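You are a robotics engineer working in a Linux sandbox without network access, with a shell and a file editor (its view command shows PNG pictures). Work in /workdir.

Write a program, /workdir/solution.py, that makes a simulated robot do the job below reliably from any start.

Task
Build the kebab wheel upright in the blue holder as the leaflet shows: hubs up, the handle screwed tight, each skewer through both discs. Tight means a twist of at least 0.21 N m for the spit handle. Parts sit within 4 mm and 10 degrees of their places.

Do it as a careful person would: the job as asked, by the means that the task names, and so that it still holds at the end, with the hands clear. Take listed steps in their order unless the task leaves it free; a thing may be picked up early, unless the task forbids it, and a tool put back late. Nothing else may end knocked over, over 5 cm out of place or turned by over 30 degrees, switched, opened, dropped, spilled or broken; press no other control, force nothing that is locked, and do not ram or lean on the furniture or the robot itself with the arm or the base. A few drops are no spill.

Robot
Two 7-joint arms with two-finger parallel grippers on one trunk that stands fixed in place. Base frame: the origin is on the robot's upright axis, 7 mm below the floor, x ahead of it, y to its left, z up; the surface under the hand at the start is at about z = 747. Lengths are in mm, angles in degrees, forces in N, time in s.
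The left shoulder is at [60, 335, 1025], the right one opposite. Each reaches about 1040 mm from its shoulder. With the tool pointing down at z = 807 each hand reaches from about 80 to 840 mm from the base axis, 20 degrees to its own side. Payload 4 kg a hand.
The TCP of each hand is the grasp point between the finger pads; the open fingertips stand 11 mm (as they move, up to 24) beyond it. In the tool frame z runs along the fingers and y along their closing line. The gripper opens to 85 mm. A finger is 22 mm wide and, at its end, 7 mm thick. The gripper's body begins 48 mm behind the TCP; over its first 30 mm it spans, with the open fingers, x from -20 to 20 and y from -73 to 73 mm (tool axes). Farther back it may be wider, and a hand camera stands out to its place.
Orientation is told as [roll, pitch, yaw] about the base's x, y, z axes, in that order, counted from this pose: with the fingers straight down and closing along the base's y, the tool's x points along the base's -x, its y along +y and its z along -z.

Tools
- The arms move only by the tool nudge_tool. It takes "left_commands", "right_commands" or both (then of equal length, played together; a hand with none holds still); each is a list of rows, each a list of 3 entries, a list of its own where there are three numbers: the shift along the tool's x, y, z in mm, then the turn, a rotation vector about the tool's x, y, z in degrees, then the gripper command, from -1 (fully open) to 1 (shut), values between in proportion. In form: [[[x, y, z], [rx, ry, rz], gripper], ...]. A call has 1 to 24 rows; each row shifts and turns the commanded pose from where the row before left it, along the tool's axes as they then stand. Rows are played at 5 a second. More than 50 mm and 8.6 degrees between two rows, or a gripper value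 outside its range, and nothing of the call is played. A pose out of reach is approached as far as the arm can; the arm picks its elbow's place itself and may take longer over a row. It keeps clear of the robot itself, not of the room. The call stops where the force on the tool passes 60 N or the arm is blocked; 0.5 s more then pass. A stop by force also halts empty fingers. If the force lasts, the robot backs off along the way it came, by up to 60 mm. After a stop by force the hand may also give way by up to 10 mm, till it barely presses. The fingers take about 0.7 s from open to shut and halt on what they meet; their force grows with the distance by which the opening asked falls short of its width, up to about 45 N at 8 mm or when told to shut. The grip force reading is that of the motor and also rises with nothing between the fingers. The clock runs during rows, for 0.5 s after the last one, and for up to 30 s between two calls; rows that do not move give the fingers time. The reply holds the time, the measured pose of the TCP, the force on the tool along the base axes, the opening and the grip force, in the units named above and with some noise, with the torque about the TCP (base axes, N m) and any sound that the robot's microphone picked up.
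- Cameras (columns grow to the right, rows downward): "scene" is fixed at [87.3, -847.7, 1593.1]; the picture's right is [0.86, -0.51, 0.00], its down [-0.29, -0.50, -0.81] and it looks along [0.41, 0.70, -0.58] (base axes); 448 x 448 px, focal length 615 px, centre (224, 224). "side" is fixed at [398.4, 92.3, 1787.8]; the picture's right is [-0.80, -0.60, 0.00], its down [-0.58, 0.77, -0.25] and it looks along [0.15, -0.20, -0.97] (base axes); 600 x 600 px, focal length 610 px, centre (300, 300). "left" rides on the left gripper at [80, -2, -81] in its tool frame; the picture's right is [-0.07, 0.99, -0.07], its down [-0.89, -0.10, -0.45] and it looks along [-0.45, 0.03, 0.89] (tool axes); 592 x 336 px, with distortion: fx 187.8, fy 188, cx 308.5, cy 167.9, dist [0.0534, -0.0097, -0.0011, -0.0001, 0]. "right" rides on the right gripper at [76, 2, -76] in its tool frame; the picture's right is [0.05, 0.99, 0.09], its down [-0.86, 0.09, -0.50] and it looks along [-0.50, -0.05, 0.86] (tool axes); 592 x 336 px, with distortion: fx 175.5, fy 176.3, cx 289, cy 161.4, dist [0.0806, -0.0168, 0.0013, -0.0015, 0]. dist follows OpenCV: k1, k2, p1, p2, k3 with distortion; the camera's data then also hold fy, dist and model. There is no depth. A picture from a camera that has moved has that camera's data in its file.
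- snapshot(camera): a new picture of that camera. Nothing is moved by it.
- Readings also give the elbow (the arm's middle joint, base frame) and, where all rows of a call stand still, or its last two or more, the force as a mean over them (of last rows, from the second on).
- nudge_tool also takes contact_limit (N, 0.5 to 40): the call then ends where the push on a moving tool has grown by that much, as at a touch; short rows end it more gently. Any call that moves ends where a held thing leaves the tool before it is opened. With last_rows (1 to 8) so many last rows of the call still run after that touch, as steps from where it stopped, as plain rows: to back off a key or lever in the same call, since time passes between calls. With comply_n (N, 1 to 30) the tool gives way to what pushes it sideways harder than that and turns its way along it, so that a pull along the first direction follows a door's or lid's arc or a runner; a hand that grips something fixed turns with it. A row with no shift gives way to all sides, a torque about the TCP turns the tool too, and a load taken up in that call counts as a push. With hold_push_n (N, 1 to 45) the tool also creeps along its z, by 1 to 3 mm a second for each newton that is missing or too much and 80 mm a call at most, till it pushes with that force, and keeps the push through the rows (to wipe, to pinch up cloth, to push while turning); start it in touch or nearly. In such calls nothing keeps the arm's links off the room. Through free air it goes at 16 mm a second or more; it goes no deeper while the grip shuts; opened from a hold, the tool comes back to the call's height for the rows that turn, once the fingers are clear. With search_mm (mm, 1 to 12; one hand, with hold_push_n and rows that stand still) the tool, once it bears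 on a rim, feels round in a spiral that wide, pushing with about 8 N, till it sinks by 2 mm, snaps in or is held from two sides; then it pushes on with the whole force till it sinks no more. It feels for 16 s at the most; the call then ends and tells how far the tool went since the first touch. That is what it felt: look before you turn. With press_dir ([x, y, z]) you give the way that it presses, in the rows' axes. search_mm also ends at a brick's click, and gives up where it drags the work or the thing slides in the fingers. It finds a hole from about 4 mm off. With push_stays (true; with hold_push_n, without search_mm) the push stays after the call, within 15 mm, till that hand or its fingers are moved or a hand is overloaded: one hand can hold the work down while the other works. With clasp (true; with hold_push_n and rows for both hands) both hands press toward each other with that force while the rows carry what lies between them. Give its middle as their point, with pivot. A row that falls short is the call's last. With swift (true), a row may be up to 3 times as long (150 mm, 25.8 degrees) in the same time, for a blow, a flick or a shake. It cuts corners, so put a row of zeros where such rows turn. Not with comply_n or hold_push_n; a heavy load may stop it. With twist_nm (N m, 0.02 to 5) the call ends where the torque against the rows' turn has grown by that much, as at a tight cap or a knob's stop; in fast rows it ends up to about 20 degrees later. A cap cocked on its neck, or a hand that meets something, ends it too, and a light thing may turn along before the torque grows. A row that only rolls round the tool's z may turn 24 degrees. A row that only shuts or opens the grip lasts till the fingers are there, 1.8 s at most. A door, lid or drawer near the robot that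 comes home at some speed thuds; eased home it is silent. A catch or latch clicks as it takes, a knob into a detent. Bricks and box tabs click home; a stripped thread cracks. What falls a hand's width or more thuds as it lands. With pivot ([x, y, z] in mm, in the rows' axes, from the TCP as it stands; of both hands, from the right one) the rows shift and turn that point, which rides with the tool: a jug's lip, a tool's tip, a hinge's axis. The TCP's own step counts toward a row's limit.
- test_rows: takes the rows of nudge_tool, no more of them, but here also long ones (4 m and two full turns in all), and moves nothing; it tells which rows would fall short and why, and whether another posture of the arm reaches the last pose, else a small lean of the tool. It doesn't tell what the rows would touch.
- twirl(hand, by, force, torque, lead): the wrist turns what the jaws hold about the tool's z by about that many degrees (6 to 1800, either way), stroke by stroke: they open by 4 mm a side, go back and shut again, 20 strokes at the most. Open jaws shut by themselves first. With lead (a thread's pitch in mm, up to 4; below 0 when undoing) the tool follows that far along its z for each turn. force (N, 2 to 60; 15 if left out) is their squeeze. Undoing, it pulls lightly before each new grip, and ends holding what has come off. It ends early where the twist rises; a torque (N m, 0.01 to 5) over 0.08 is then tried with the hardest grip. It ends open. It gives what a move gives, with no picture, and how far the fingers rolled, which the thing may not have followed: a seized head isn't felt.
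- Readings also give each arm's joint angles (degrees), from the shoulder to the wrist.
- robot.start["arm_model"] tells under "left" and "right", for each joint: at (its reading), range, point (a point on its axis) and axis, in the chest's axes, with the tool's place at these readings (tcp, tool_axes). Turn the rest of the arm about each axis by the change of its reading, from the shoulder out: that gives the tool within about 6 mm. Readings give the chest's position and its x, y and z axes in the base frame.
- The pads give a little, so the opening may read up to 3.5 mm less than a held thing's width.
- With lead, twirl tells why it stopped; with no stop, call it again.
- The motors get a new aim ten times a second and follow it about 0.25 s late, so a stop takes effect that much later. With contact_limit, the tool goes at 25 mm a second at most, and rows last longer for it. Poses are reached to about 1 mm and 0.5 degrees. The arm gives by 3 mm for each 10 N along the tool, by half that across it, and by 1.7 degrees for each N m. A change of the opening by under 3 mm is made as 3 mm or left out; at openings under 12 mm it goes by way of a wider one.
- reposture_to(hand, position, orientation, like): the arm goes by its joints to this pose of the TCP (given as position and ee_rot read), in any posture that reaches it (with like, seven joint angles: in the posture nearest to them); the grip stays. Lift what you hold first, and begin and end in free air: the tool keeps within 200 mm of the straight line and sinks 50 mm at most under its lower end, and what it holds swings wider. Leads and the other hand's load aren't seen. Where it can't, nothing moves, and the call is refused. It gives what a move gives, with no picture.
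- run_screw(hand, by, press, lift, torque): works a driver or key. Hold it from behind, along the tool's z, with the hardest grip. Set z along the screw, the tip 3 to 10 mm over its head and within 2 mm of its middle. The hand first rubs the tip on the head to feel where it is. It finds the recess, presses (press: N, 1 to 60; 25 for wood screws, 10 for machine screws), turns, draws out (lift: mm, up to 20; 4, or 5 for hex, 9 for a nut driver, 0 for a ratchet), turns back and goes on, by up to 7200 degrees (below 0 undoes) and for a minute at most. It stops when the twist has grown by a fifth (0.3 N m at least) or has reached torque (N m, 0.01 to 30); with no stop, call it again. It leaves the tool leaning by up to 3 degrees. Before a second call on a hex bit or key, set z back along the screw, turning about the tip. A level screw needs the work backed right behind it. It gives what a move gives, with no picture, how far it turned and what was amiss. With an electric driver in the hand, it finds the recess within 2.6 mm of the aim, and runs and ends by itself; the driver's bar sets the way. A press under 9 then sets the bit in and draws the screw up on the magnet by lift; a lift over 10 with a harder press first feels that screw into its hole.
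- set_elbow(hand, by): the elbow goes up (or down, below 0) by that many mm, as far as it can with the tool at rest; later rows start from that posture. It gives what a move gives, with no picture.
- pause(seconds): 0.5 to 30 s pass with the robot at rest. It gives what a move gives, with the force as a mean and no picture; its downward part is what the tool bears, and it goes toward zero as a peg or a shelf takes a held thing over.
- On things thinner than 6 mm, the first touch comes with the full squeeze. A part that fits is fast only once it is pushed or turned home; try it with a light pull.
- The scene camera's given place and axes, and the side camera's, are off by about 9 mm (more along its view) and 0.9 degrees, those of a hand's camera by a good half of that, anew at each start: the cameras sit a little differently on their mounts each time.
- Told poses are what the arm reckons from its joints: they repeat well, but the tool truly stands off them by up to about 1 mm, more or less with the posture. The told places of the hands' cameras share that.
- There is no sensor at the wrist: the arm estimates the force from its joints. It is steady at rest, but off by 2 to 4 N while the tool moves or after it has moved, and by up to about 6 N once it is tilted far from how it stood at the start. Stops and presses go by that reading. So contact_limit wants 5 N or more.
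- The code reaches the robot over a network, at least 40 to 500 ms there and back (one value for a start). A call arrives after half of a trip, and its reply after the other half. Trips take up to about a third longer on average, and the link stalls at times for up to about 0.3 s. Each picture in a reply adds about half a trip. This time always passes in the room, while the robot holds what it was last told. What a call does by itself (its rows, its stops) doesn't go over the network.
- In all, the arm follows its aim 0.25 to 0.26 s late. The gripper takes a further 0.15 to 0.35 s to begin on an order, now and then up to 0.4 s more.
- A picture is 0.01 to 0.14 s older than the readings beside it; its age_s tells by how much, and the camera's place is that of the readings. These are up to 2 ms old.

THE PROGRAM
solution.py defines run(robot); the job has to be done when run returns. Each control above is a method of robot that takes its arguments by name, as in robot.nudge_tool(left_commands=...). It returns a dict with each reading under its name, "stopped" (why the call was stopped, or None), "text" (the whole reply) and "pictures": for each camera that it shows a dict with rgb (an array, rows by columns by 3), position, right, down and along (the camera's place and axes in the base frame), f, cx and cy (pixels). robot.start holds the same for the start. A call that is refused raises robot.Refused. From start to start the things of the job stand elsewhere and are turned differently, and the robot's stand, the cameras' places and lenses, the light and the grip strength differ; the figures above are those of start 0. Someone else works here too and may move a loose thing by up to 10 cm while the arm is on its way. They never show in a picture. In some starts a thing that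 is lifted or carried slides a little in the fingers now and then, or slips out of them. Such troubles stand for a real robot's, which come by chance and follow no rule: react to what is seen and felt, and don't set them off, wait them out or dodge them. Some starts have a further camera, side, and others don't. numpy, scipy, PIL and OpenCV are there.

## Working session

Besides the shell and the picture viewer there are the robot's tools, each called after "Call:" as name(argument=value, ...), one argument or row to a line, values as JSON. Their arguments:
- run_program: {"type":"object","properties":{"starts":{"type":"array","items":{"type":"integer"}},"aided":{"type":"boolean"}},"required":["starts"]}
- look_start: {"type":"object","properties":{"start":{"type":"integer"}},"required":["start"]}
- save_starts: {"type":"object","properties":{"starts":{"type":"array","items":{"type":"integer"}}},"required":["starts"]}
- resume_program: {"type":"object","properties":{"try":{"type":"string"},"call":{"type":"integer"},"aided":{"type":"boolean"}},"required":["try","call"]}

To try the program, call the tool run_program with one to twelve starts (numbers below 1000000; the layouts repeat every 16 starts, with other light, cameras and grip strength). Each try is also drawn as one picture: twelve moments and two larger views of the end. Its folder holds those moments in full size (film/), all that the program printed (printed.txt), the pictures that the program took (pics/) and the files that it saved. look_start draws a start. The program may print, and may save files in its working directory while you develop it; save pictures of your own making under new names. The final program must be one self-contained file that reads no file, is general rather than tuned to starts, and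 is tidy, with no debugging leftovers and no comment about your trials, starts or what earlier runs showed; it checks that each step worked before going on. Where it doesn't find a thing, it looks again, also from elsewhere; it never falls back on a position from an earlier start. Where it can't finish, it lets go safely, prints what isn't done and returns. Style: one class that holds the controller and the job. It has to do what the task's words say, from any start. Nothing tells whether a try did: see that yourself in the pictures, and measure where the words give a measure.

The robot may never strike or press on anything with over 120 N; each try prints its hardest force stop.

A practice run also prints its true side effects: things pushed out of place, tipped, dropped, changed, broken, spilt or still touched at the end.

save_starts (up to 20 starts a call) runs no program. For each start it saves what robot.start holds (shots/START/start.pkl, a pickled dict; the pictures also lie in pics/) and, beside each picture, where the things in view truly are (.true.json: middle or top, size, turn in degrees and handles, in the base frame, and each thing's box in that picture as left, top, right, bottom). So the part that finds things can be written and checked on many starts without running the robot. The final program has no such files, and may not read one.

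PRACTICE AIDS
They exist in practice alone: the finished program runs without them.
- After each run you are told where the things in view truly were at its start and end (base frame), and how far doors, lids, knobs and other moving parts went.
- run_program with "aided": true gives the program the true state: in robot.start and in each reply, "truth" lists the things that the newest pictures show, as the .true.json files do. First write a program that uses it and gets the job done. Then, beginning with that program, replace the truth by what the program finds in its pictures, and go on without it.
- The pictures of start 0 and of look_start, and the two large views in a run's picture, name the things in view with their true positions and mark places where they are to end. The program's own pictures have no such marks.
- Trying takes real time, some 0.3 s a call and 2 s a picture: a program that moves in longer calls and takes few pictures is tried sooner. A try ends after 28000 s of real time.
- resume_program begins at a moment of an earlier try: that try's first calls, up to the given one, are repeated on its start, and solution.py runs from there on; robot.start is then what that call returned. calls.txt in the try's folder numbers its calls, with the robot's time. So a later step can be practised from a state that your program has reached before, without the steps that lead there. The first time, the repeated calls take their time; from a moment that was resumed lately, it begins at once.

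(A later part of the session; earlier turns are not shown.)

```bash
cd /workdir && ls && wc -l src/*.py && ls dev
```

```text
__pycache__
build.sh
dev
env.sh
main.py
p
pics
runs
shots
solution.py
src
start0
view
  133 src/a_geom.py
   70 src/b_things.py
  229 src/c_arm.py
  329 src/d_vision.py
  196 src/e_ctrl.py
  141 src/f_find.py
  292 src/g_hand.py
    4 src/z_run.py
 1394 total
base0.py
cal1.pkl
cal1.py
cal2.pkl
cal2.py
cal5.pkl
crop.py
dump.py
fake.py
h_stack.py
h_state.py
h_survey.py
h_x1.py
h_x2.py
h_x3.py
kin0.py
log.py
mont.py
mont2.py
off.py
par.sh
rec.py
state.py
summ.py
summ2.py
t1.py
t2.py
t3.py
t4.py
t5.py
t_sweep.py
tf.py
vis0.py
vis1.py
worlds.pkl
```

```bash
cd /workdir && cat src/a_geom.py src/b_things.py
```

```text
"""Builds the kebab wheel in the blue holder with two arms and their hand cameras.

Things are found and measured by fitting their known outlines to the edges in
the pictures. Lengths are in mm, angles in degrees, poses are 4 x 4 matrices.
"""
import itertools
from functools import lru_cache

import cv2
import numpy as np
from numpy.linalg import inv, norm
from scipy.spatial import ConvexHull
from scipy.spatial.transform import Rotation

X, Y, Z = np.eye(3)


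class Record:
    """A bundle of named values."""

    def __init__(self, **values):
        vars(self).update(values)


# ---------------------------------------------------------------- geometry

def unit(v):
    return v / np.maximum(norm(v, axis=-1, keepdims=True), 1e-9)


def heading(v):
    return np.degrees(np.arctan2(v[1], v[0]))


def toward(azimuth, elevation=0.0):
    a, e = np.radians([azimuth, elevation])
    return np.array([np.cos(a) * np.cos(e), np.sin(a) * np.cos(e), np.sin(e)])


def wrap(angle, period=360.0):
    return (angle + period / 2) % period - period / 2


def angle_between(a, b):
    return np.degrees(np.arccos(np.clip(unit(a) @ unit(b), -1, 1)))


def shift(v):
    pose = np.eye(4)
    pose[:3, 3] = v
    return pose


def turn(rotvec, about=(0, 0, 0)):
    pose = np.eye(4)
    pose[:3, :3] = cv2.Rodrigues(np.radians(np.asarray(rotvec, float)))[0]
    pose[:3, 3] = about - pose[:3, :3] @ about
    return pose


def turn_of(pose):
    return Rotation.from_matrix(pose[..., :3, :3]).as_rotvec(degrees=True)


def frame(origin, z, x):
    """The pose at origin with the given z axis and its x axis as near to x as can be."""
    pose = shift(origin)
    z = unit(np.asarray(z, float))
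    y = unit(np.cross(z, x))
    pose[:3, :3] = np.column_stack([np.cross(y, z), y, z])
    return pose


def moved(pose, points):
    return np.asarray(points) @ pose[:3, :3].T + pose[:3, 3]


def leaning(azimuth, tilt, roll=0.0):
    """A tool whose wrist leans toward azimuth; without roll its camera is on that side."""
    return turn(Z * azimuth) @ turn(Y * tilt) @ turn(Z * roll) @ turn(X * 180)


def ring(radius, z, sides=32, at=(0, 0), phase=0.0):
    a = np.radians(phase + np.arange(sides) * 360 / sides)
    return np.column_stack([at[0] + radius * np.cos(a), at[1] + radius * np.sin(a), np.full(sides, z)])


def lathe(*profile, **how):
    """The corners of a convex body of rotation or prism, from (radius, z) pairs."""
    return np.vstack([ring(radius, z, **how) for radius, z in profile])


def grid(*axes):
    return np.stack(np.meshgrid(*axes, indexing="ij"), -1).reshape(-1, len(axes)).astype(float)


def solid(corners):
    centre = (corners.min(0) + corners.max(0)) / 2
    return Record(planes=np.unique(ConvexHull(corners).equations.round(5), axis=0), corners=corners,
                  centre=centre, radius=norm(corners - centre, axis=1).max())


def outside(body, points):
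    """How far points lie outside a convex solid, at least."""
    return (points @ body.planes[:, :3].T + body.planes[:, 3]).max(-1)


def shape(bodies, holes=(), step=1.5):
    """Convex solids and points along their edges; holes are (rim corners, face normal)."""
    def along(a, b, first, second, sharp, index):
        count = max(1, round(norm(b - a) / step))
        return [[*(a + (b - a) * (i + 0.5) / count), *unit(b - a), *first, *second, sharp, index]
                for i in range(count)]

    solids, rows = [solid(corners) for corners in bodies], []
    for index, corners in enumerate(bodies):
        hull = ConvexHull(corners)
        for face, k in itertools.product(range(hull.nsimplex), range(3)):
            first, second = hull.equations[[face, hull.neighbors[face, k]], :3]
            if face < hull.neighbors[face, k] and first @ second < 0.9999:
                ends = corners[np.delete(hull.simplices[face], k)]
                rows += along(*ends, first, second, first @ second < 0.6, index)
    rows = np.array(rows)
    aside = 0.3 * unit(rows[:, 6:9] - rows[:, 9:12])
    free = [(rows[:, 13] == index) | (outside(body, rows[:, :3] + sign * aside) > 0)
            for index, body in enumerate(solids) for sign in (1, -1)]
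    rows = rows[np.all(free, 0)].tolist()
    for corners, normal in holes:
        for a, b in zip(corners, np.roll(corners, 1, 0)):
            rows += along(a, b, normal, normal, True, -1)
    rows = np.array(rows)
    return Record(solids=solids, points=rows[:, :3], tangents=rows[:, 3:6], first=rows[:, 6:9],
                  second=rows[:, 9:12], sharp=rows[:, 12] > 0, body=rows[:, 13].astype(int))


# ---------------------------------------------------------------- the things

HOLE_CIRCLE = [46 * toward(60 * i) for i in range(6)]
SOCKET_MOUTH, SOCKET_FLOOR = 46.0, 10.0
COLLAR_TOP, PLATE = 58.0, 2.5
SKEWER_SHAFT = 135.0
PITCH, THREAD = 1.25, 8.0


def kind(name, bodies, holes=(), step=1.5, period=0, **facts):
    """A sort of thing. Its z axis runs from its foot to its top; it repeats every period degrees."""
    return Record(name=name, period=period, length=max(corners[:, 2].max() for corners in bodies),
                  **vars(shape(bodies, holes, step)), **facts)


def middle(thing):
    return moved(thing.pose, Z * thing.kind.length / 2)


def turned(pose, end, step):
    return [turn(Z * yaw) @ pose for yaw in np.arange(0, end, step)]


def lying(height, middle, slope=0.0):
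    return frame(Z * height, toward(0, slope), Y) @ shift(-Z * middle)


HOLDER = kind(
    "holder", [grid([-50, 50], [-32, 32], [0, 9]), lathe((20, 9), (20, SOCKET_MOUTH))],
    [(ring(7.5, SOCKET_MOUTH, 6), Z), (ring(20.1, 9), Z)], period=180,
    colour="blue", spots=grid([-40, 40], [-15, 15], [9]), rests=turned(np.eye(4), 180, 10))
ROD = kind(
    "spit rod", [lathe((4.6, 0), (7, 2.5), (7, 190.5), (4.4, 194.5), sides=6),
                 lathe((12.8, 49), (12.8, COLLAR_TOP)), lathe((3.8, 194.5), (3.8, 209), (1.8, 212), sides=16)],
    period=60, colour="steel", spots=grid([0], [0], [20, 80, 100, 120, 140, 160, 180]), width=14, slack=10,
    rests=turned(lying(24.5, 106), 360, 4))
DISC = kind(
    "skewer disc", [lathe((43.1, 0), (43.1, PLATE), sides=48), lathe((12, PLATE), (12, 19))]
    + [lathe((11.5, 0), (11.5, PLATE), sides=24, at=at) for at in HOLE_CIRCLE],
    [(ring(7.5, 19, 6), Z), (ring(7.5, 0, 6), -Z)]
    + [(ring(3.45, z, 14, at), face) for at in HOLE_CIRCLE for z, face in ((PLATE, Z), (0, -Z))],
    period=60, colour="steel", spots=ring(30, PLATE, 8), width=24, slack=14, rests=turned(np.eye(4), 60, 7.5),
    attitudes=[np.eye(4)])
SLEEVE = kind(
    "spacer sleeve", [lathe((10.4, 0), (10.4, 100))], [(ring(7.8, 100), Z), (ring(7.8, 0), -Z)],
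    colour="brass", spots=grid([0], [0], range(10, 91, 20)), width=21, slack=16, rests=[shift(Z * 8)])
HANDLE = kind(
    "spit handle", [lathe((12.8, 0), (14.7, 4), (14.7, 40.5), (11.6, 45), sides=8, phase=22.5)], period=45,
    colour="black", spots=grid([-6, 6], [0], [8, 22, 36]), width=27, slack=11, rests=turned(lying(13.7, 22.5), 180, 15),
    attitudes=[np.eye(4), lying(13.7, 22.5)])
SKEWER = kind(
    "kebab skewer", [lathe((6.4, SKEWER_SHAFT), (6.4, 167), (4.6, 170), sides=24),
                     lathe((0.5, 0), (2, 7), (2, SKEWER_SHAFT), sides=12)],
    colour="maroon", spots=grid([0], [0], [146, 154, 162]), width=13, slack=12, rests=[shift(Z * 6)])
BLOCK = kind("skewer block", [grid([-65, 65], [-43, 43], [0, 50.5])], step=3, period=180, colour=None)
SLOTS = grid([-46, 0, 46], [-25, 25], [6])
RACK = kind(
    "block of skewers", [BLOCK.solids[0].corners] + [slot + SKEWER.solids[0].corners for slot in SLOTS], step=3,
    colour="maroon", spots=SLOTS + Z * 154, rests=turned(np.eye(4), 180, 6))
CRADLE = kind(
    "rod rest", [grid([-97, 97], [-21.6, 21.6], [0, 6])]
    + [grid([x - 5.8, x + 5.8], [side * 11.6, side * 21.6], [6, 24]) for x in (-85.4, 62.4) for side in (1, -1)],
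    step=2, period=360, colour=None)
PEG = kind("sleeve peg", [lathe((21.7, 0), (21.7, 8)), lathe((6, 8), (6, 50))], colour=None)
LEAFLET = kind(
    "leaflet", [np.vstack([grid([0, 190], [-210, 210], [0]), grid([134], [-210, 210], [265])])], step=6,
    period=360, colour="steel", spots=moved(turn(Y * 26.8), grid([0], range(-190, 191, 76), [10, 60, 150])),
    rests=turned(turn(Z * -20), 41, 2))
```

```bash
cd /workdir && cat src/c_arm.py
```

```text
# ---------------------------------------------------------------- the arms

WRIST, UPPER_ARM, FOREARM = 309.3, 421.0, 314.5
STRETCH, FOLD = 722.0, 290.0
FULLY_OPEN, LET_GO, HOVER = 85.0, 9.0, 25.0


def fingertip(opening):
    """How far the fingertips stand beyond the TCP."""
    return np.sqrt(57.15 ** 2 - (opening / 2 - 5.2) ** 2) - 32.7


@lru_cache(None)
def gripper(opening):
    """The hand in its tool frame: convex solids, and balls that cover them."""
    y, tip = opening / 2, fingertip(opening)
    pad = grid([-11, 11], [y, y + 7.5], [tip - 38, tip])
    back = np.vstack([grid([-11, 11], [y + 7, y + 14], [tip - 38, tip - 12]), grid([-11, 11], [y + 7], [tip - 5])])
    links = np.vstack([grid([-14, 14], [y, y + 16], [tip - 37]), grid([-14, 14], [y + 33], [tip - 45]),
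                       grid([-20, 20], [y - 1, y + 14], [tip - 46]), grid([-20, 20], [5, 20], [-85]),
                       grid([-14, 14], [45, 66 + y / 6], [tip - 90, tip - 103])])
    bodies = [(corners * [1, side, 1], spacing, radius) for side in (1, -1)
              for corners, spacing, radius in ((pad, 7.6, 0), (back, 9, 1), (links, 14, 3))]
    bodies += [(grid([-21, 21], [-43, 43], [-100, -48]), 13, 2), (grid([38, 110], [-27, 27], [-125, -72]), 18, 4),
               (grid([-58, -30], [-24, 24], [-125, -80]), 18, 4), (grid([30, 88], [-50, 50], [-178, -143]), 20, 5)]
    solids, balls = [], [[0, 0, z, 41] for z in range(-115, -300, -25)] + [[0, 0, -95, 36]]
    for corners, spacing, radius in bodies:
        solids.append(solid(corners))
        inner = grid(*(np.linspace(a, b, int(np.ceil((b - a) / spacing)) + 1)
                       for a, b in zip(corners.min(0), corners.max(0))))
        depth = -outside(solids[-1], inner)
        skin = np.unique(np.vstack([corners, inner[(depth > -3) & (depth < 0.6 * spacing)]]), axis=0)
        balls += np.column_stack([skin, np.full(len(skin), radius)]).tolist()
    solids.append(solid(lathe((41, -85), (45, -350), sides=10)))
    return Record(solids=solids, balls=np.array(balls))


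def pad_edges(*lines):
    """The edges of the open finger pads that the hand's own camera sees, from one pad's pairs of ends."""
    ends = np.vstack([np.multiply(lines, [1, side, 1]) for side in (1, -1)])
    points = np.vstack([np.linspace(a, b, 16) for a, b in ends])
    faces = np.tile(X, (len(points), 1))
    return Record(name="finger pads", colour=None, solids=[], points=points, first=faces, second=faces,
                  tangents=np.repeat(unit(ends[:, 1] - ends[:, 0]), 16, 0), sharp=np.ones(len(points), bool))


OPEN_PADS = pad_edges([(-7, 42.3, 10.1), (8, 42.3, 10.1)], [(-10.9, 42.7, 5), (-10.9, 42.7, -15)],
                      [(10, 44, 9), (10, 48.5, 9)], [(10.7, 49.6, 7), (10.7, 49.6, -2)])


def spun(pose, model):
    """The poses in which a part of this kind is the same as in the given one."""
    return np.array([pose @ turn(Z * spin) for spin in np.arange(0, 360, model.period or 15)])


def hold(model, dislike, height, tilt, depth, aside=0.0, roll=0, spin=0, width=None):
    """A way to grasp a part, as the tool's poses in its frame; its axis crosses the pads depth behind their tips.

    A hold with an infinite dislike serves to move the part but not to fit it.
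    """
    width = width or model.width
    pose = shift(Z * height) @ leaning(spin, tilt) @ shift([-aside, 0, depth - fingertip(width)]) @ turn(Z * roll)
    return Record(poses=spun(np.eye(4), model) @ pose, width=width, dislike=dislike + roll / 90)


HOLDS = {
    ROD: [hold(ROD, abs(tilt - 65) / 10 + dislike, height, tilt, depth, spin=spin, roll=roll)
          for height, tilt in ((92, 50), (95, 65), (80, 78), (120, 78), (130, 90)) for roll in (0, 180)
          for dislike, depth, spin in ((0, 9, 30), (3, 3, 30), (1.5, 7, 42), (1.5, 7, 18), (3, 3, 0))],
    DISC: [hold(DISC, dislike, 13, tilt, 5, 3, roll, spin) for spin in (0, 20, 40)
           for dislike, tilt, roll in ((1.5, 20, 0), (0.5, 30, 0), (0.5, 40, 0), (1, 58, 180))],
    SLEEVE: [hold(SLEEVE, abs(tilt - 45) / 20 + (12 - depth) / 2, 72, tilt, depth)
             for tilt in (30, 45, 60, 75, 90) for depth in (12, 3)],
    HANDLE: [hold(HANDLE, tilt / 20 if tilt < 100 else np.inf, 22.5, tilt, depth, roll=roll, spin=spin)
             for tilt, depth, spin in [(15, 6, 0), (30, 6, 0), (45, 5, 0), (60, 7, 0), (75, 8, 0), (90, 9, 0),
                                       (110, 8, 0), (135, 5, 0)] for roll in (0, 180)]
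    + [hold(HANDLE, np.inf, 22.5, 90, 4, roll=roll, spin=spin, width=45) for roll in (90, 270) for spin in (0, 22.5)],
    SKEWER: [hold(SKEWER, abs(tilt - 30) / 20, 154, tilt, 8) for tilt in (15, 25, 35, 45, 55, 65)]}


def reach_for(grasp, lift):
    return np.stack([grasp @ shift(-Z * 55), grasp @ shift(-Z * 25), grasp, shift(Z * lift) @ grasp], -3)


def lower_to(seated, travel):
    return np.stack([shift(Z * (travel + HOVER)) @ seated, shift(Z * travel / 2) @ seated, seated,
                     seated @ shift(-Z * 45)], -3)


def outlooks(count=20000):
    """Many orientations of the tool, each with a point in front of its camera."""
    draws = np.random.default_rng(0).uniform([0, 0, 0, -0.6, -0.45, 135], [360, 95, 360, 0.6, 0.25, 290], (count, 6))
    return (np.array([leaning(*angles) for angles in draws[:, :3]]),
            np.column_stack([draws[:, 3:5], np.ones(count)]) * draws[:, 5:])


def matching(pose, other, model):
    """Of the poses in which a part of this kind is the same as in the given one, the nearest to the other."""
    spin = heading((inv(pose) @ other)[:, 0])
    return pose @ turn(Z * (spin - wrap(spin, model.period) if model.period else spin))


def linkage(model, chest):
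    """The arm's joints in the base frame."""
    axes = unit(np.array(model["axis"])) @ chest[:3, :3].T
    x, _, z = model["tool_axes"]
    points = moved(chest, model["point"])
    return Record(axes=axes, points=points, at=np.array(model["at"]), limits=np.array(model["range"]).T,
                  tool=chest @ frame(model["tcp"], z, x), shoulder=points[1])


def forward(links, joints):
    """The tool's pose, and each joint's place and axis, at these joint angles."""
    pose, points, axes = np.eye(4), [], []
    for axis, point, angle in zip(links.axes, links.points, joints - links.at):
        points.append(pose[:3, :3] @ point + pose[:3, 3])
        axes.append(pose[:3, :3] @ axis)
        pose = pose @ turn(axis * angle, point)
    return pose @ links.tool, np.array(points), np.array(axes)


def postures(links, joints, path, margin=5):
    """The joint angles that the arm goes through along a path, or None if it would reach an end of its range."""
    low, high = links.limits + [[margin], [-margin]]
    low, high, result = np.minimum(low, joints - 1), np.maximum(high, joints + 1), []
    for goal in path:
        for _ in range(8):
            pose, points, axes = forward(links, joints)
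            error = np.r_[(goal[:3, 3] - pose[:3, 3]) / 500, cv2.Rodrigues(goal[:3, :3] @ pose[:3, :3].T)[0][:, 0]]
            if norm(error) < 0.003:
                break
            slopes = np.vstack([np.cross(axes, pose[:3, 3] - points).T / 500, axes.T])
            step = np.degrees(slopes.T @ np.linalg.solve(slopes @ slopes.T + 1e-4 * np.eye(6), error))
            joints = joints + step / max(1, abs(step).max() / 12)
        else:
            return None
        if (joints < low).any() or (joints > high).any():
            return None
        result.append(joints)
    return result


def wrist_of(pose):
    return pose[..., :3, 3] - WRIST * pose[..., :3, 2]


def within_reach(links, pose):
    """The pose, drawn in toward the shoulder as far as need be."""
    span = wrist_of(pose) - links.shoulder
    level = np.sqrt(max((STRETCH - 15) ** 2 - span[2] ** 2, 1))
    return shift(np.r_[span[:2], 0] * min(0, level / norm(span[:2]) - 1)) @ pose


def raised_elbow(links, poses):
    """Where the elbow is for these tool poses when it is as high as can be."""
    span = wrist_of(poses) - links.shoulder
    length, ahead = norm(span, axis=-1, keepdims=True), unit(span)
    reach = (UPPER_ARM ** 2 - FOREARM ** 2 + length ** 2) / (2 * length)
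    rise = np.sqrt(np.maximum(UPPER_ARM ** 2 - reach ** 2, 0))
    return links.shoulder + reach * ahead + rise * unit(Z - ahead[..., 2:] * ahead)


def strain(links, poses):
    """How awkward tool poses are with the elbow up: 0 is easy, infinite is out of reach."""
    span = wrist_of(poses) - links.shoulder
    length, forearm = norm(span, axis=-1), unit(wrist_of(poses) - raised_elbow(links, poses))
    bend = np.degrees(np.arccos(np.clip((forearm * poses[..., :3, 2]).sum(-1), -1, 1)))
    excess = [(length - 670) / 40, (370 - length) / 60, (bend - 90) / 15, (35 - bend) / 12,
              (poses[..., 2, 2] - forearm[..., 2]) / 0.4, (abs(span[..., 1]) - 300) / 80]
    return np.where((length > STRETCH) | (length < FOLD) | (bend > 110), np.inf, (np.maximum(excess, 0) ** 2).sum(0))


def glide(start, goal, long_way=False, stride=24.0, swing=7.0):
    """Poses from start to goal: the TCP on a straight line, the roll either way round."""
    change = inv(start) @ goal
    x, y, z, w = Rotation.from_matrix(change[:3, :3]).as_quat()
    roll = wrap(2 * np.degrees(np.arctan2(z, w)))
    tilt = turn_of(change @ turn(-Z * roll))
    roll -= long_way * np.copysign(360, roll)
    count = int(max(norm(change[:3, 3]) / stride, np.hypot(norm(tilt) * 1.4, roll) / swing)) + 1
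    return [start @ shift(change[:3, 3] * u) @ turn(tilt * u) @ turn(Z * roll * u)
            for u in np.arange(1, count + 1) / count]


def through(stops, **pace):
    return [pose for a, b in zip(stops, stops[1:]) if not np.allclose(a, b) for pose in glide(a, b, **pace)]


def windings(links, joints, chain):
    """The ways round, short or long, by which the wrist gets to a chain of poses and along it."""
    start, onward = forward(links, joints)[0], [chain[0]] + through(chain, stride=40)
    return [long_way for long_way in (False, True) if postures(
        links, joints, [within_reach(links, pose) for pose in glide(start, chain[0], long_way, 50, 12)] + onward, 7)]


def arch(links, start, goal, rise, long_way):
    """A path that crosses over at a height above its lower end."""
    height = min(start[2, 3], goal[2, 3]) + rise
    first, last = (within_reach(links, shift(Z * (height - pose[2, 3])) @ pose) if pose[2, 3] < height else pose
                   for pose in (start, goal))
    between = [within_reach(links, pose) for pose in glide(first, last, long_way, 29, 8)[:-1]]
    return through([start, first, *between, last, goal], stride=30, swing=8.4) or [goal]


def clearance(balls, things):
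    """The least gap between each set of balls (x, y, z, radius) and the things, up to 40 mm."""
    flat = balls.reshape(-1, 4)
    gaps = np.full(len(flat), 40.0)
    for thing in things:
        centres = np.array([body.centre for body in thing.kind.solids])
        size = max(norm(body.centre - centres[0]) + body.radius for body in thing.kind.solids)
        offset = flat[:, :3] - moved(thing.pose, centres[0])
        near = np.flatnonzero(np.einsum("ij,ij->i", offset, offset) < (size + flat[:, 3] + 40) ** 2)
        local = moved(inv(thing.pose), flat[near, :3])
        for body in thing.kind.solids if len(near) else ():
            gap = norm(local - body.centre, axis=1) - body.radius
            close = gap - flat[near, 3] < 25
            gap[close] = np.maximum(gap[close], outside(body, local[close]))
            gaps[near] = np.minimum(gaps[near], gap - flat[near, 3])
    return gaps.reshape(balls.shape[:-1]).min(-1)


def carried(poses, balls):
    """Balls given in the tool frame, at each of the poses."""
    poses = np.asarray(poses)
    centres = balls[:, :3] @ poses[:, :3, :3].transpose(0, 2, 1) + poses[:, None, :3, 3]
    return np.concatenate([centres, np.broadcast_to(balls[:, 3:], (len(poses), len(balls), 1))], -1)
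```

```bash
cd /workdir && cat src/d_vision.py
```

```text
# ---------------------------------------------------------------- vision

QUARTER_TURN = np.array([[0, 1], [-1, 0]])
DIRECTIONS = 8


def lens(picture):
    return np.array([[picture["f"], 0, picture["cx"]], [0, picture.get("fy", picture["f"]), picture["cy"]], [0, 0, 1]])


def told_place(picture):
    return frame(picture["position"], picture["along"], picture["right"])


def view_of(picture, arm, stances):
    """A hand camera's picture without distortion, with where both hands stood."""
    matrix, size = lens(picture), picture["rgb"].shape[1::-1]
    source = cv2.initUndistortRectifyMap(matrix, np.array(picture.get("dist", np.zeros(5)), float), None, matrix,
                                         size, cv2.CV_32FC2)[0]
    rgb = cv2.remap(picture["rgb"], source, None, cv2.INTER_CUBIC, borderMode=cv2.BORDER_REPLICATE)
    stances[arm.name].pose = told_place(picture) @ inv(arm.told_mount)
    framed = np.pad(((source > 3) & (source < np.array(size) - 4)).all(2)[3:-3, 3:-3], 3)
    return Record(rgb=rgb, framed=framed, lens=matrix, hand=arm.name, mount=arm.mount, stances=stances, maps={})


def camera(view):
    return view.stances[view.hand].pose @ view.mount.pose


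def placed(view, thing):
    """The thing's pose when the view was taken; a held thing's own pose is in the tool frame."""
    return view.stances[thing.hand].pose @ thing.pose if thing.hand else thing.pose


def project(view, points):
    rays = moved(inv(camera(view)), points) @ view.lens.T
    return rays[..., :2] / np.maximum(rays[..., 2:], 1)


def pixel_index(view, pixels):
    height, width = view.framed.shape
    return (np.clip(pixels[..., 1] + 0.5, 0, height - 1).astype(np.int32) * width
            + np.clip(pixels[..., 0] + 0.5, 0, width - 1).astype(np.int32))


def sample(image, pixels):
    return cv2.remap(image, pixels.astype(np.float32), None, cv2.INTER_CUBIC, borderMode=cv2.BORDER_REPLICATE)


def blurred(image, sigma):
    return cv2.GaussianBlur(image.astype(np.float32), (0, 0), sigma)


def kept(function):
    """Computes a map of a view only once."""
    def lookup(view, *how):
        key = function.__name__, how
        if key not in view.maps:
            view.maps[key] = function(view, *how)
        return view.maps[key]
    return lookup


@kept
def light(view):
    return blurred((view.rgb / 255) ** 2.2, 0.6)


@kept
def uncovered(view):
    """The pixels that show the room and not a hand."""
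    mask = view.framed.astype(np.uint8)
    for stance in view.stances.values():
        for body in gripper(stance.opening).solids:
            corners = moved(stance.pose, body.corners)
            ahead = moved(inv(camera(view)), corners)[:, 2] > 8
            if ahead.mean() > 0.7:
                hull = cv2.convexHull(project(view, corners[ahead]).astype(np.int32))
                cv2.fillConvexPoly(mask, hull, 0)
    return cv2.erode(mask, np.ones((9, 9), np.uint8)).astype(np.float32)


@kept
def edge_maps(view, slack):
    """For each direction, how much more than by chance there is an edge within slack pixels."""
    image = blurred(np.log(view.rgb + 40.0), 0.9)
    dx, dy = (cv2.Sobel(image, cv2.CV_32F, *order, scale=1 / 8) for order in ((1, 0), (0, 1)))
    dx, dy = (d + 1.5 * (d - d.mean(2, keepdims=True)) for d in (dx, dy))
    slopes = [norm(dx * np.cos(a) + dy * np.sin(a), axis=2) for a in np.arange(DIRECTIONS) * np.pi / DIRECTIONS]
    maps = []
    for index, slope in enumerate(slopes):
        strength = np.maximum(slope - 1.5 * slopes[index - DIRECTIONS // 2] - 0.008, 0)
        strength = strength / (cv2.dilate(strength, np.ones((5, 5))) + 0.04)
        strength = cv2.dilate(strength, cv2.getStructuringElement(cv2.MORPH_ELLIPSE, (2 * slack + 1,) * 2))
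        maps.append((strength - cv2.blur(strength, (25, 25))) * view.framed)
    return np.array(maps, np.float32).ravel()


@kept
def colour_map(view, colour):
    """From 0 to 1, how well each pixel suits a colour, judged against the bench's own."""
    image = blurred(view.rgb, 0.8) + 4
    bench = np.median(image[uncovered(view) > 0], 0)
    red, green, blue = np.moveaxis(np.log(image), 2, 0)
    warmth, bench_warmth = red - blue, np.log(bench[0] / bench[2])
    shade = np.log(image.max(2) / bench.max())
    suits = {"blue": -warmth / 0.3 - 0.5,
             "steel": np.minimum(2.2 - 3 * abs(warmth) / max(bench_warmth, 0.3), 3 * shade + 2.5),
             "brass": np.minimum((warmth - bench_warmth) / 0.3, (green - blue) / 0.25 - 1.2),
             "black": np.minimum(-2.5 * shade - 1, 2.5 - 3 * abs(warmth)),
             "maroon": np.minimum((red - green - np.log(bench[0] / bench[1])) / 0.1, -3 * shade)}[colour]
    return (np.clip(suits, 0, 1) * uncovered(view)).astype(np.float32).ravel()


def hidden(eye, points, blockers):
    """Which points are covered from the eye by (solids, pose, margin) blockers."""
    covered = np.zeros(len(points), bool)
    for solids, pose, margin in blockers:
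        back = inv(pose)
        local = moved(back, points)
        origin = moved(back, eye)
        rays = origin - local
        for body in solids:
            nearest = np.clip(((body.centre - local) * rays).sum(1) / (rays * rays).sum(1), 0, 1)
            near = ~covered & (norm(local + nearest[:, None] * rays - body.centre, axis=1) < body.radius + margin)
            if near.any() and outside(body, origin) > 12:
                depth = margin - local[near] @ body.planes[:, :3].T - body.planes[:, 3]
                rate = rays[near] @ body.planes[:, :3].T + 1e-9
                covered[near] = np.where(rate < 0, depth / rate, 0).max(1, initial=0) \
                    < np.where(rate > 0, depth / rate, 1).min(1, initial=1)
    return covered


def contour(view, model, pose, most, blockers=None):
    """Up to so many points of the model's edges as the view sees them, their pixels and normals."""
    eye = camera(view)[:3, 3]
    rays = moved(inv(pose), eye) - model.points
    first, second = (np.einsum("ij,ij->i", rays, face) > 0 for face in (model.first, model.second))
    chosen = np.flatnonzero((first != second) | (model.sharp & first))
    chosen = chosen[np.linspace(0, len(chosen) - 1, min(most, len(chosen))).astype(int)]
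    points = moved(pose, model.points[chosen])
    if blockers is not None:
        seen = view.framed.ravel()[pixel_index(view, project(view, points))]
        seen[seen] = ~hidden(eye, points[seen], [(model.solids, pose, -0.05), *blockers])
        chosen, points = chosen[seen], points[seen]
    pixels = project(view, points)
    normals = unit(project(view, points + 0.1 * model.tangents[chosen] @ pose[:3, :3].T) - pixels) @ QUARTER_TURN
    return points, pixels, normals


def blockers_of(view, thing, things):
    """All that may cover the thing in the view."""
    if thing.kind is OPEN_PADS:
        return []
    return [(other.kind.solids, placed(view, other), -0.3) for other in things if other is not thing] \
        + [(gripper(stance.opening).solids, stance.pose, 2.0) for stance in view.stances.values()]


def edge_strengths(view, index, normals, slack):
    direction = np.round(np.arctan2(normals[:, 1], normals[:, 0]) / np.pi * DIRECTIONS).astype(int) % DIRECTIONS
    return edge_maps(view, slack)[index + direction * view.framed.size]


def scores(view, model, pose, offsets, slack, most, blockers=None):
    """How well the view shows the model at the pose plus each offset, and what share of it is in sight."""
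    points, _, normals = contour(view, model, pose, most, blockers)
    to_pixels = (view.lens @ inv(camera(view))[:3]).astype(np.float32)
    steps = (offsets @ to_pixels[:, :3].T).astype(np.float32)

    def indices(spots):
        rays = steps[:, None] + (spots @ to_pixels[:, :3].T + to_pixels[:, 3]).astype(np.float32)
        return pixel_index(view, rays[..., :2] / np.maximum(rays[..., 2:], 1))

    index = indices(points)
    sight = uncovered(view).ravel()[index] if blockers is None else np.ones(index.shape, np.float32)
    score = (edge_strengths(view, index, normals, slack) * sight).sum(1) / most
    if model.colour:
        weight = 0.25 if slack else 0.08
        score += weight * colour_map(view, model.colour)[indices(moved(pose, model.spots))].mean(1)
    return score, sight.sum(1) / most


def snap(views, thing, things, poses, offsets, slack=0):
    """Moves the thing to the best of the poses and offsets, which are given in its parent frame."""
    total, sight = np.zeros((2, len(poses), len(offsets)))
    for view in views:
        parent = view.stances[thing.hand].pose if thing.hand else np.eye(4)
        blockers = None if things is None else blockers_of(view, thing, things)
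        for index, pose in enumerate(poses):
            score, share = scores(view, thing.kind, parent @ pose, offsets @ parent[:3, :3].T, slack, 240, blockers)
            total[index] += score
            sight[index] += share
    best, step = np.unravel_index(total.argmax(), total.shape)
    thing.pose = shift(offsets[step]) @ poses[best]
    return total[best, step] / (sight[best, step] + 1)


def proposals(views, model, rests, low, high, floor, count):
    """The likeliest things of a kind that rest on the bench between two corners."""
    tile, step = (60, 3) if len(rests) == 1 else (180, 5)
    offsets = grid(*[np.arange(-tile / 2, tile / 2, step)] * 2, [0])
    found, things = [], []
    for centre in grid(*(np.arange(a + tile / 2, b + tile / 2, tile) for a, b in zip(low, high)), [floor]):
        nearest = sorted(views, key=lambda view: norm(camera(view)[:3, 3] - centre)
                         + 400 * (1 - uncovered(view).ravel()[pixel_index(view, project(view, centre))]))
        for pose in shift(centre) @ np.array(rests):
            score, sight = np.sum([scores(view, model, pose, offsets, 1, 48) for view in nearest[:4]], 0)
            score /= sight + 1
            found += [(score[index], shift(offsets[index]) @ pose) for index in np.argsort(-score)[:12]]
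    marks = np.full((1, 2, 3), np.inf)
    for _, pose in sorted(found, key=lambda item: -item[0]):
        ends = moved(pose, [0 * Z, model.length * Z])
        if len(things) < 8 * count and norm(marks - ends, axis=2).max(1).min() > 20:
            marks = np.vstack([marks, [ends]])
            things.append(Record(kind=model, pose=pose, hand=None))
    for thing in things:
        yaws = [0] if len(rests) == 1 else np.array([-1, 0, 1]) * norm(turn_of(rests[1] @ inv(rests[0]))) / 3
        thing.score = snap(views, thing, None, [turn(Z * yaw, middle(thing)) @ thing.pose for yaw in yaws],
                           grid(*[np.arange(-12, 12.1, 1.5)] * 2, [0]))
    return sorted(things, key=lambda thing: -thing.score)[:count]


def edges_near(view, pixels, normals, reach):
    """For each pixel the way to the likeliest edge along its normal, and that edge's clearness from 0 to 1."""
    if reach > 4:
        slides = grid(*[range(-reach, reach + 1)] * 2)
        slide = slides[edge_strengths(view, pixel_index(view, pixels + slides[:, None]), normals, 1).sum(1).argmax()]
        way, clearness = edges_near(view, pixels + slide, normals, 3)
        return way + normals @ slide, clearness
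    steps = np.arange(-reach - 1, reach + 1.01, 0.5)
    lines = pixels[:, None] + steps[:, None] * normals[:, None]
    left, middle, right = (sample(light(view), lines + side * (normals @ QUARTER_TURN)[:, None])
                           for side in (-1.2, 0, 1.2))
    profile = (left + middle + right) / 3
    gain = (np.maximum(profile.mean(1, keepdims=True), 0) + 0.015) ** -0.7
    slope = norm((profile[:, 2:] - profile[:, :-2]) * gain, axis=2)
    sideways = norm((left - right)[:, 2:-2] * gain, axis=2) / 2.4
    before, at, after = slope[:, :-2], slope[:, 1:-1], slope[:, 2:]
    strength = np.maximum(at - sideways - 0.015, 0) * ((at >= after) & (at > before))
    clear = strength / (strength + 0.06)
    best = np.arange(len(pixels)), (clear * np.exp(-0.5 * (steps[2:-2] / (0.6 * reach)) ** 2)).argmax(1)
    fraction = 0.25 * (before[best] - after[best]) / np.minimum(before[best] - 2 * at[best] + after[best], -1e-6)
    return steps[2:-2][best[1]] + np.clip(fraction, -0.3, 0.3), clear[best]


def agreement(views, thing, things):
    """From 0 to 1, how much of the thing's visible outline lies on clear edges."""
    clear = [np.zeros(15)]
    for view in views:
        _, pixels, normals = contour(view, thing.kind, placed(view, thing), 300, blockers_of(view, thing, things))
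        if len(pixels):
            way, clearness = edges_near(view, pixels, normals, 2)
            clear.append(clearness * np.exp(-0.5 * (way / 0.7) ** 2))
    return np.concatenate(clear).mean()


def tint(views, thing, things):
    """From 0 to 1, how well the thing has its kind's colour where it is in sight."""
    suits = [[0]]
    for view in views:
        spots = moved(placed(view, thing), thing.kind.spots)
        index = pixel_index(view, project(view, spots))
        seen = (uncovered(view).ravel()[index] > 0) & ~hidden(camera(view)[:3, 3], spots, blockers_of(view, thing, things))
        suits.append(colour_map(view, thing.kind.colour)[index[seen]])
    return np.concatenate(suits).mean()


def bore_shade(views, handle, end, things):
    """From 0 to 1, how much darker the middle of the handle's end is than the face round it."""
    spots = moved(end, np.vstack([ring(1.5, -0.3, 12), ring(8, -0.3, 12)]))
    shades, weights = [0], [1e-3]
    for view in views:
        eye, pixels = camera(view)[:3, 3], project(view, spots)
        if moved(inv(end), eye)[2] < 0 and view.framed.ravel()[pixel_index(view, pixels)].all() \
                and not hidden(eye, spots, blockers_of(view, handle, things)).any():
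            inner, outer = sample(light(view), pixels.reshape(2, 12, 2)).sum(2)
            shades.append(1 - inner.mean() / np.percentile(outer, 30))
            weights.append((np.linalg.svd(pixels[12:] - pixels.mean(0))[1].min() / 20) ** 4)
    return np.average(shades, weights=weights)


def loosely(holder, give, twist, pivot=None):
    """An unknown for fit: a pose that may shift and turn by about so much along its parent's axes."""
    spread = np.maximum(np.r_[np.broadcast_to(give, 3), np.broadcast_to(twist, 3)], 1e-3)
    pivot = holder.pose[:3, 3] if pivot is None else pivot
    return Record(holder=holder, start=holder.pose, pivot=np.array(pivot, float), spread=spread, change=np.zeros(6))


def fit(views, fitted, things, unknowns, reaches=(3, 2, 2)):
    """Adjusts the unknown poses (of things, hands and camera mounts) till the outlines lie on edges."""
    stiffness = np.concatenate([unknown.spread for unknown in unknowns]) ** -2.0
    state = np.concatenate([unknown.change for unknown in unknowns])
    for reach in reaches:
        slopes, ways, weights = [np.zeros((0, len(state)))], [[]], [[]]
        for view, thing in itertools.product(views, fitted):
            if thing.kind is OPEN_PADS and (thing.hand != view.hand or view.stances[view.hand].opening < 84):
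                continue
            points, pixels, normals = contour(view, thing.kind, placed(view, thing), 500,
                                              blockers_of(view, thing, things))
            if not len(points):
                continue
            pull = np.column_stack([((project(view, points + 0.1 * axis) - pixels) * normals).sum(1) * 10
                                    for axis in (X, Y, Z)])
            stance, rows = view.stances[view.hand], np.zeros((len(points), len(state)))
            for index, unknown in enumerate(unknowns):
                holder = unknown.holder
                sign = (holder is thing) + (holder is view.stances.get(thing.hand)) \
                    - (holder is stance) - (holder is view.mount)
                if sign:
                    parent = view.stances[holder.hand].pose if holder.hand else np.eye(4)
                    lever = moved(inv(parent), points) - unknown.pivot - state[6 * index:6 * index + 3]
                    local = sign * pull @ parent[:3, :3]
                    rows[:, 6 * index:6 * index + 6] = np.hstack([local, np.radians(np.cross(lever, local))])
            way, clearness = edges_near(view, pixels, normals, reach)
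            slopes.append(rows)
            ways.append(way)
            weights.append(clearness ** 2 * np.minimum(norm(pull, axis=1), 1.5))
        slopes, ways, weights = np.vstack(slopes), np.concatenate(ways), np.concatenate(weights)
        step = np.zeros(len(state))
        for _ in range(6):
            trust = weights / (1 + ((ways - slopes @ step) / (reach / 4)) ** 2)
            step = np.linalg.solve((slopes.T * trust) @ slopes + np.diag(stiffness),
                                   slopes.T @ (trust * ways) - stiffness * state)
        state += step
        for unknown, change in zip(unknowns, state.reshape(-1, 6)):
            unknown.change = change.copy()
            unknown.holder.pose = shift(change[:3]) @ turn(change[3:], unknown.pivot) @ unknown.start
```

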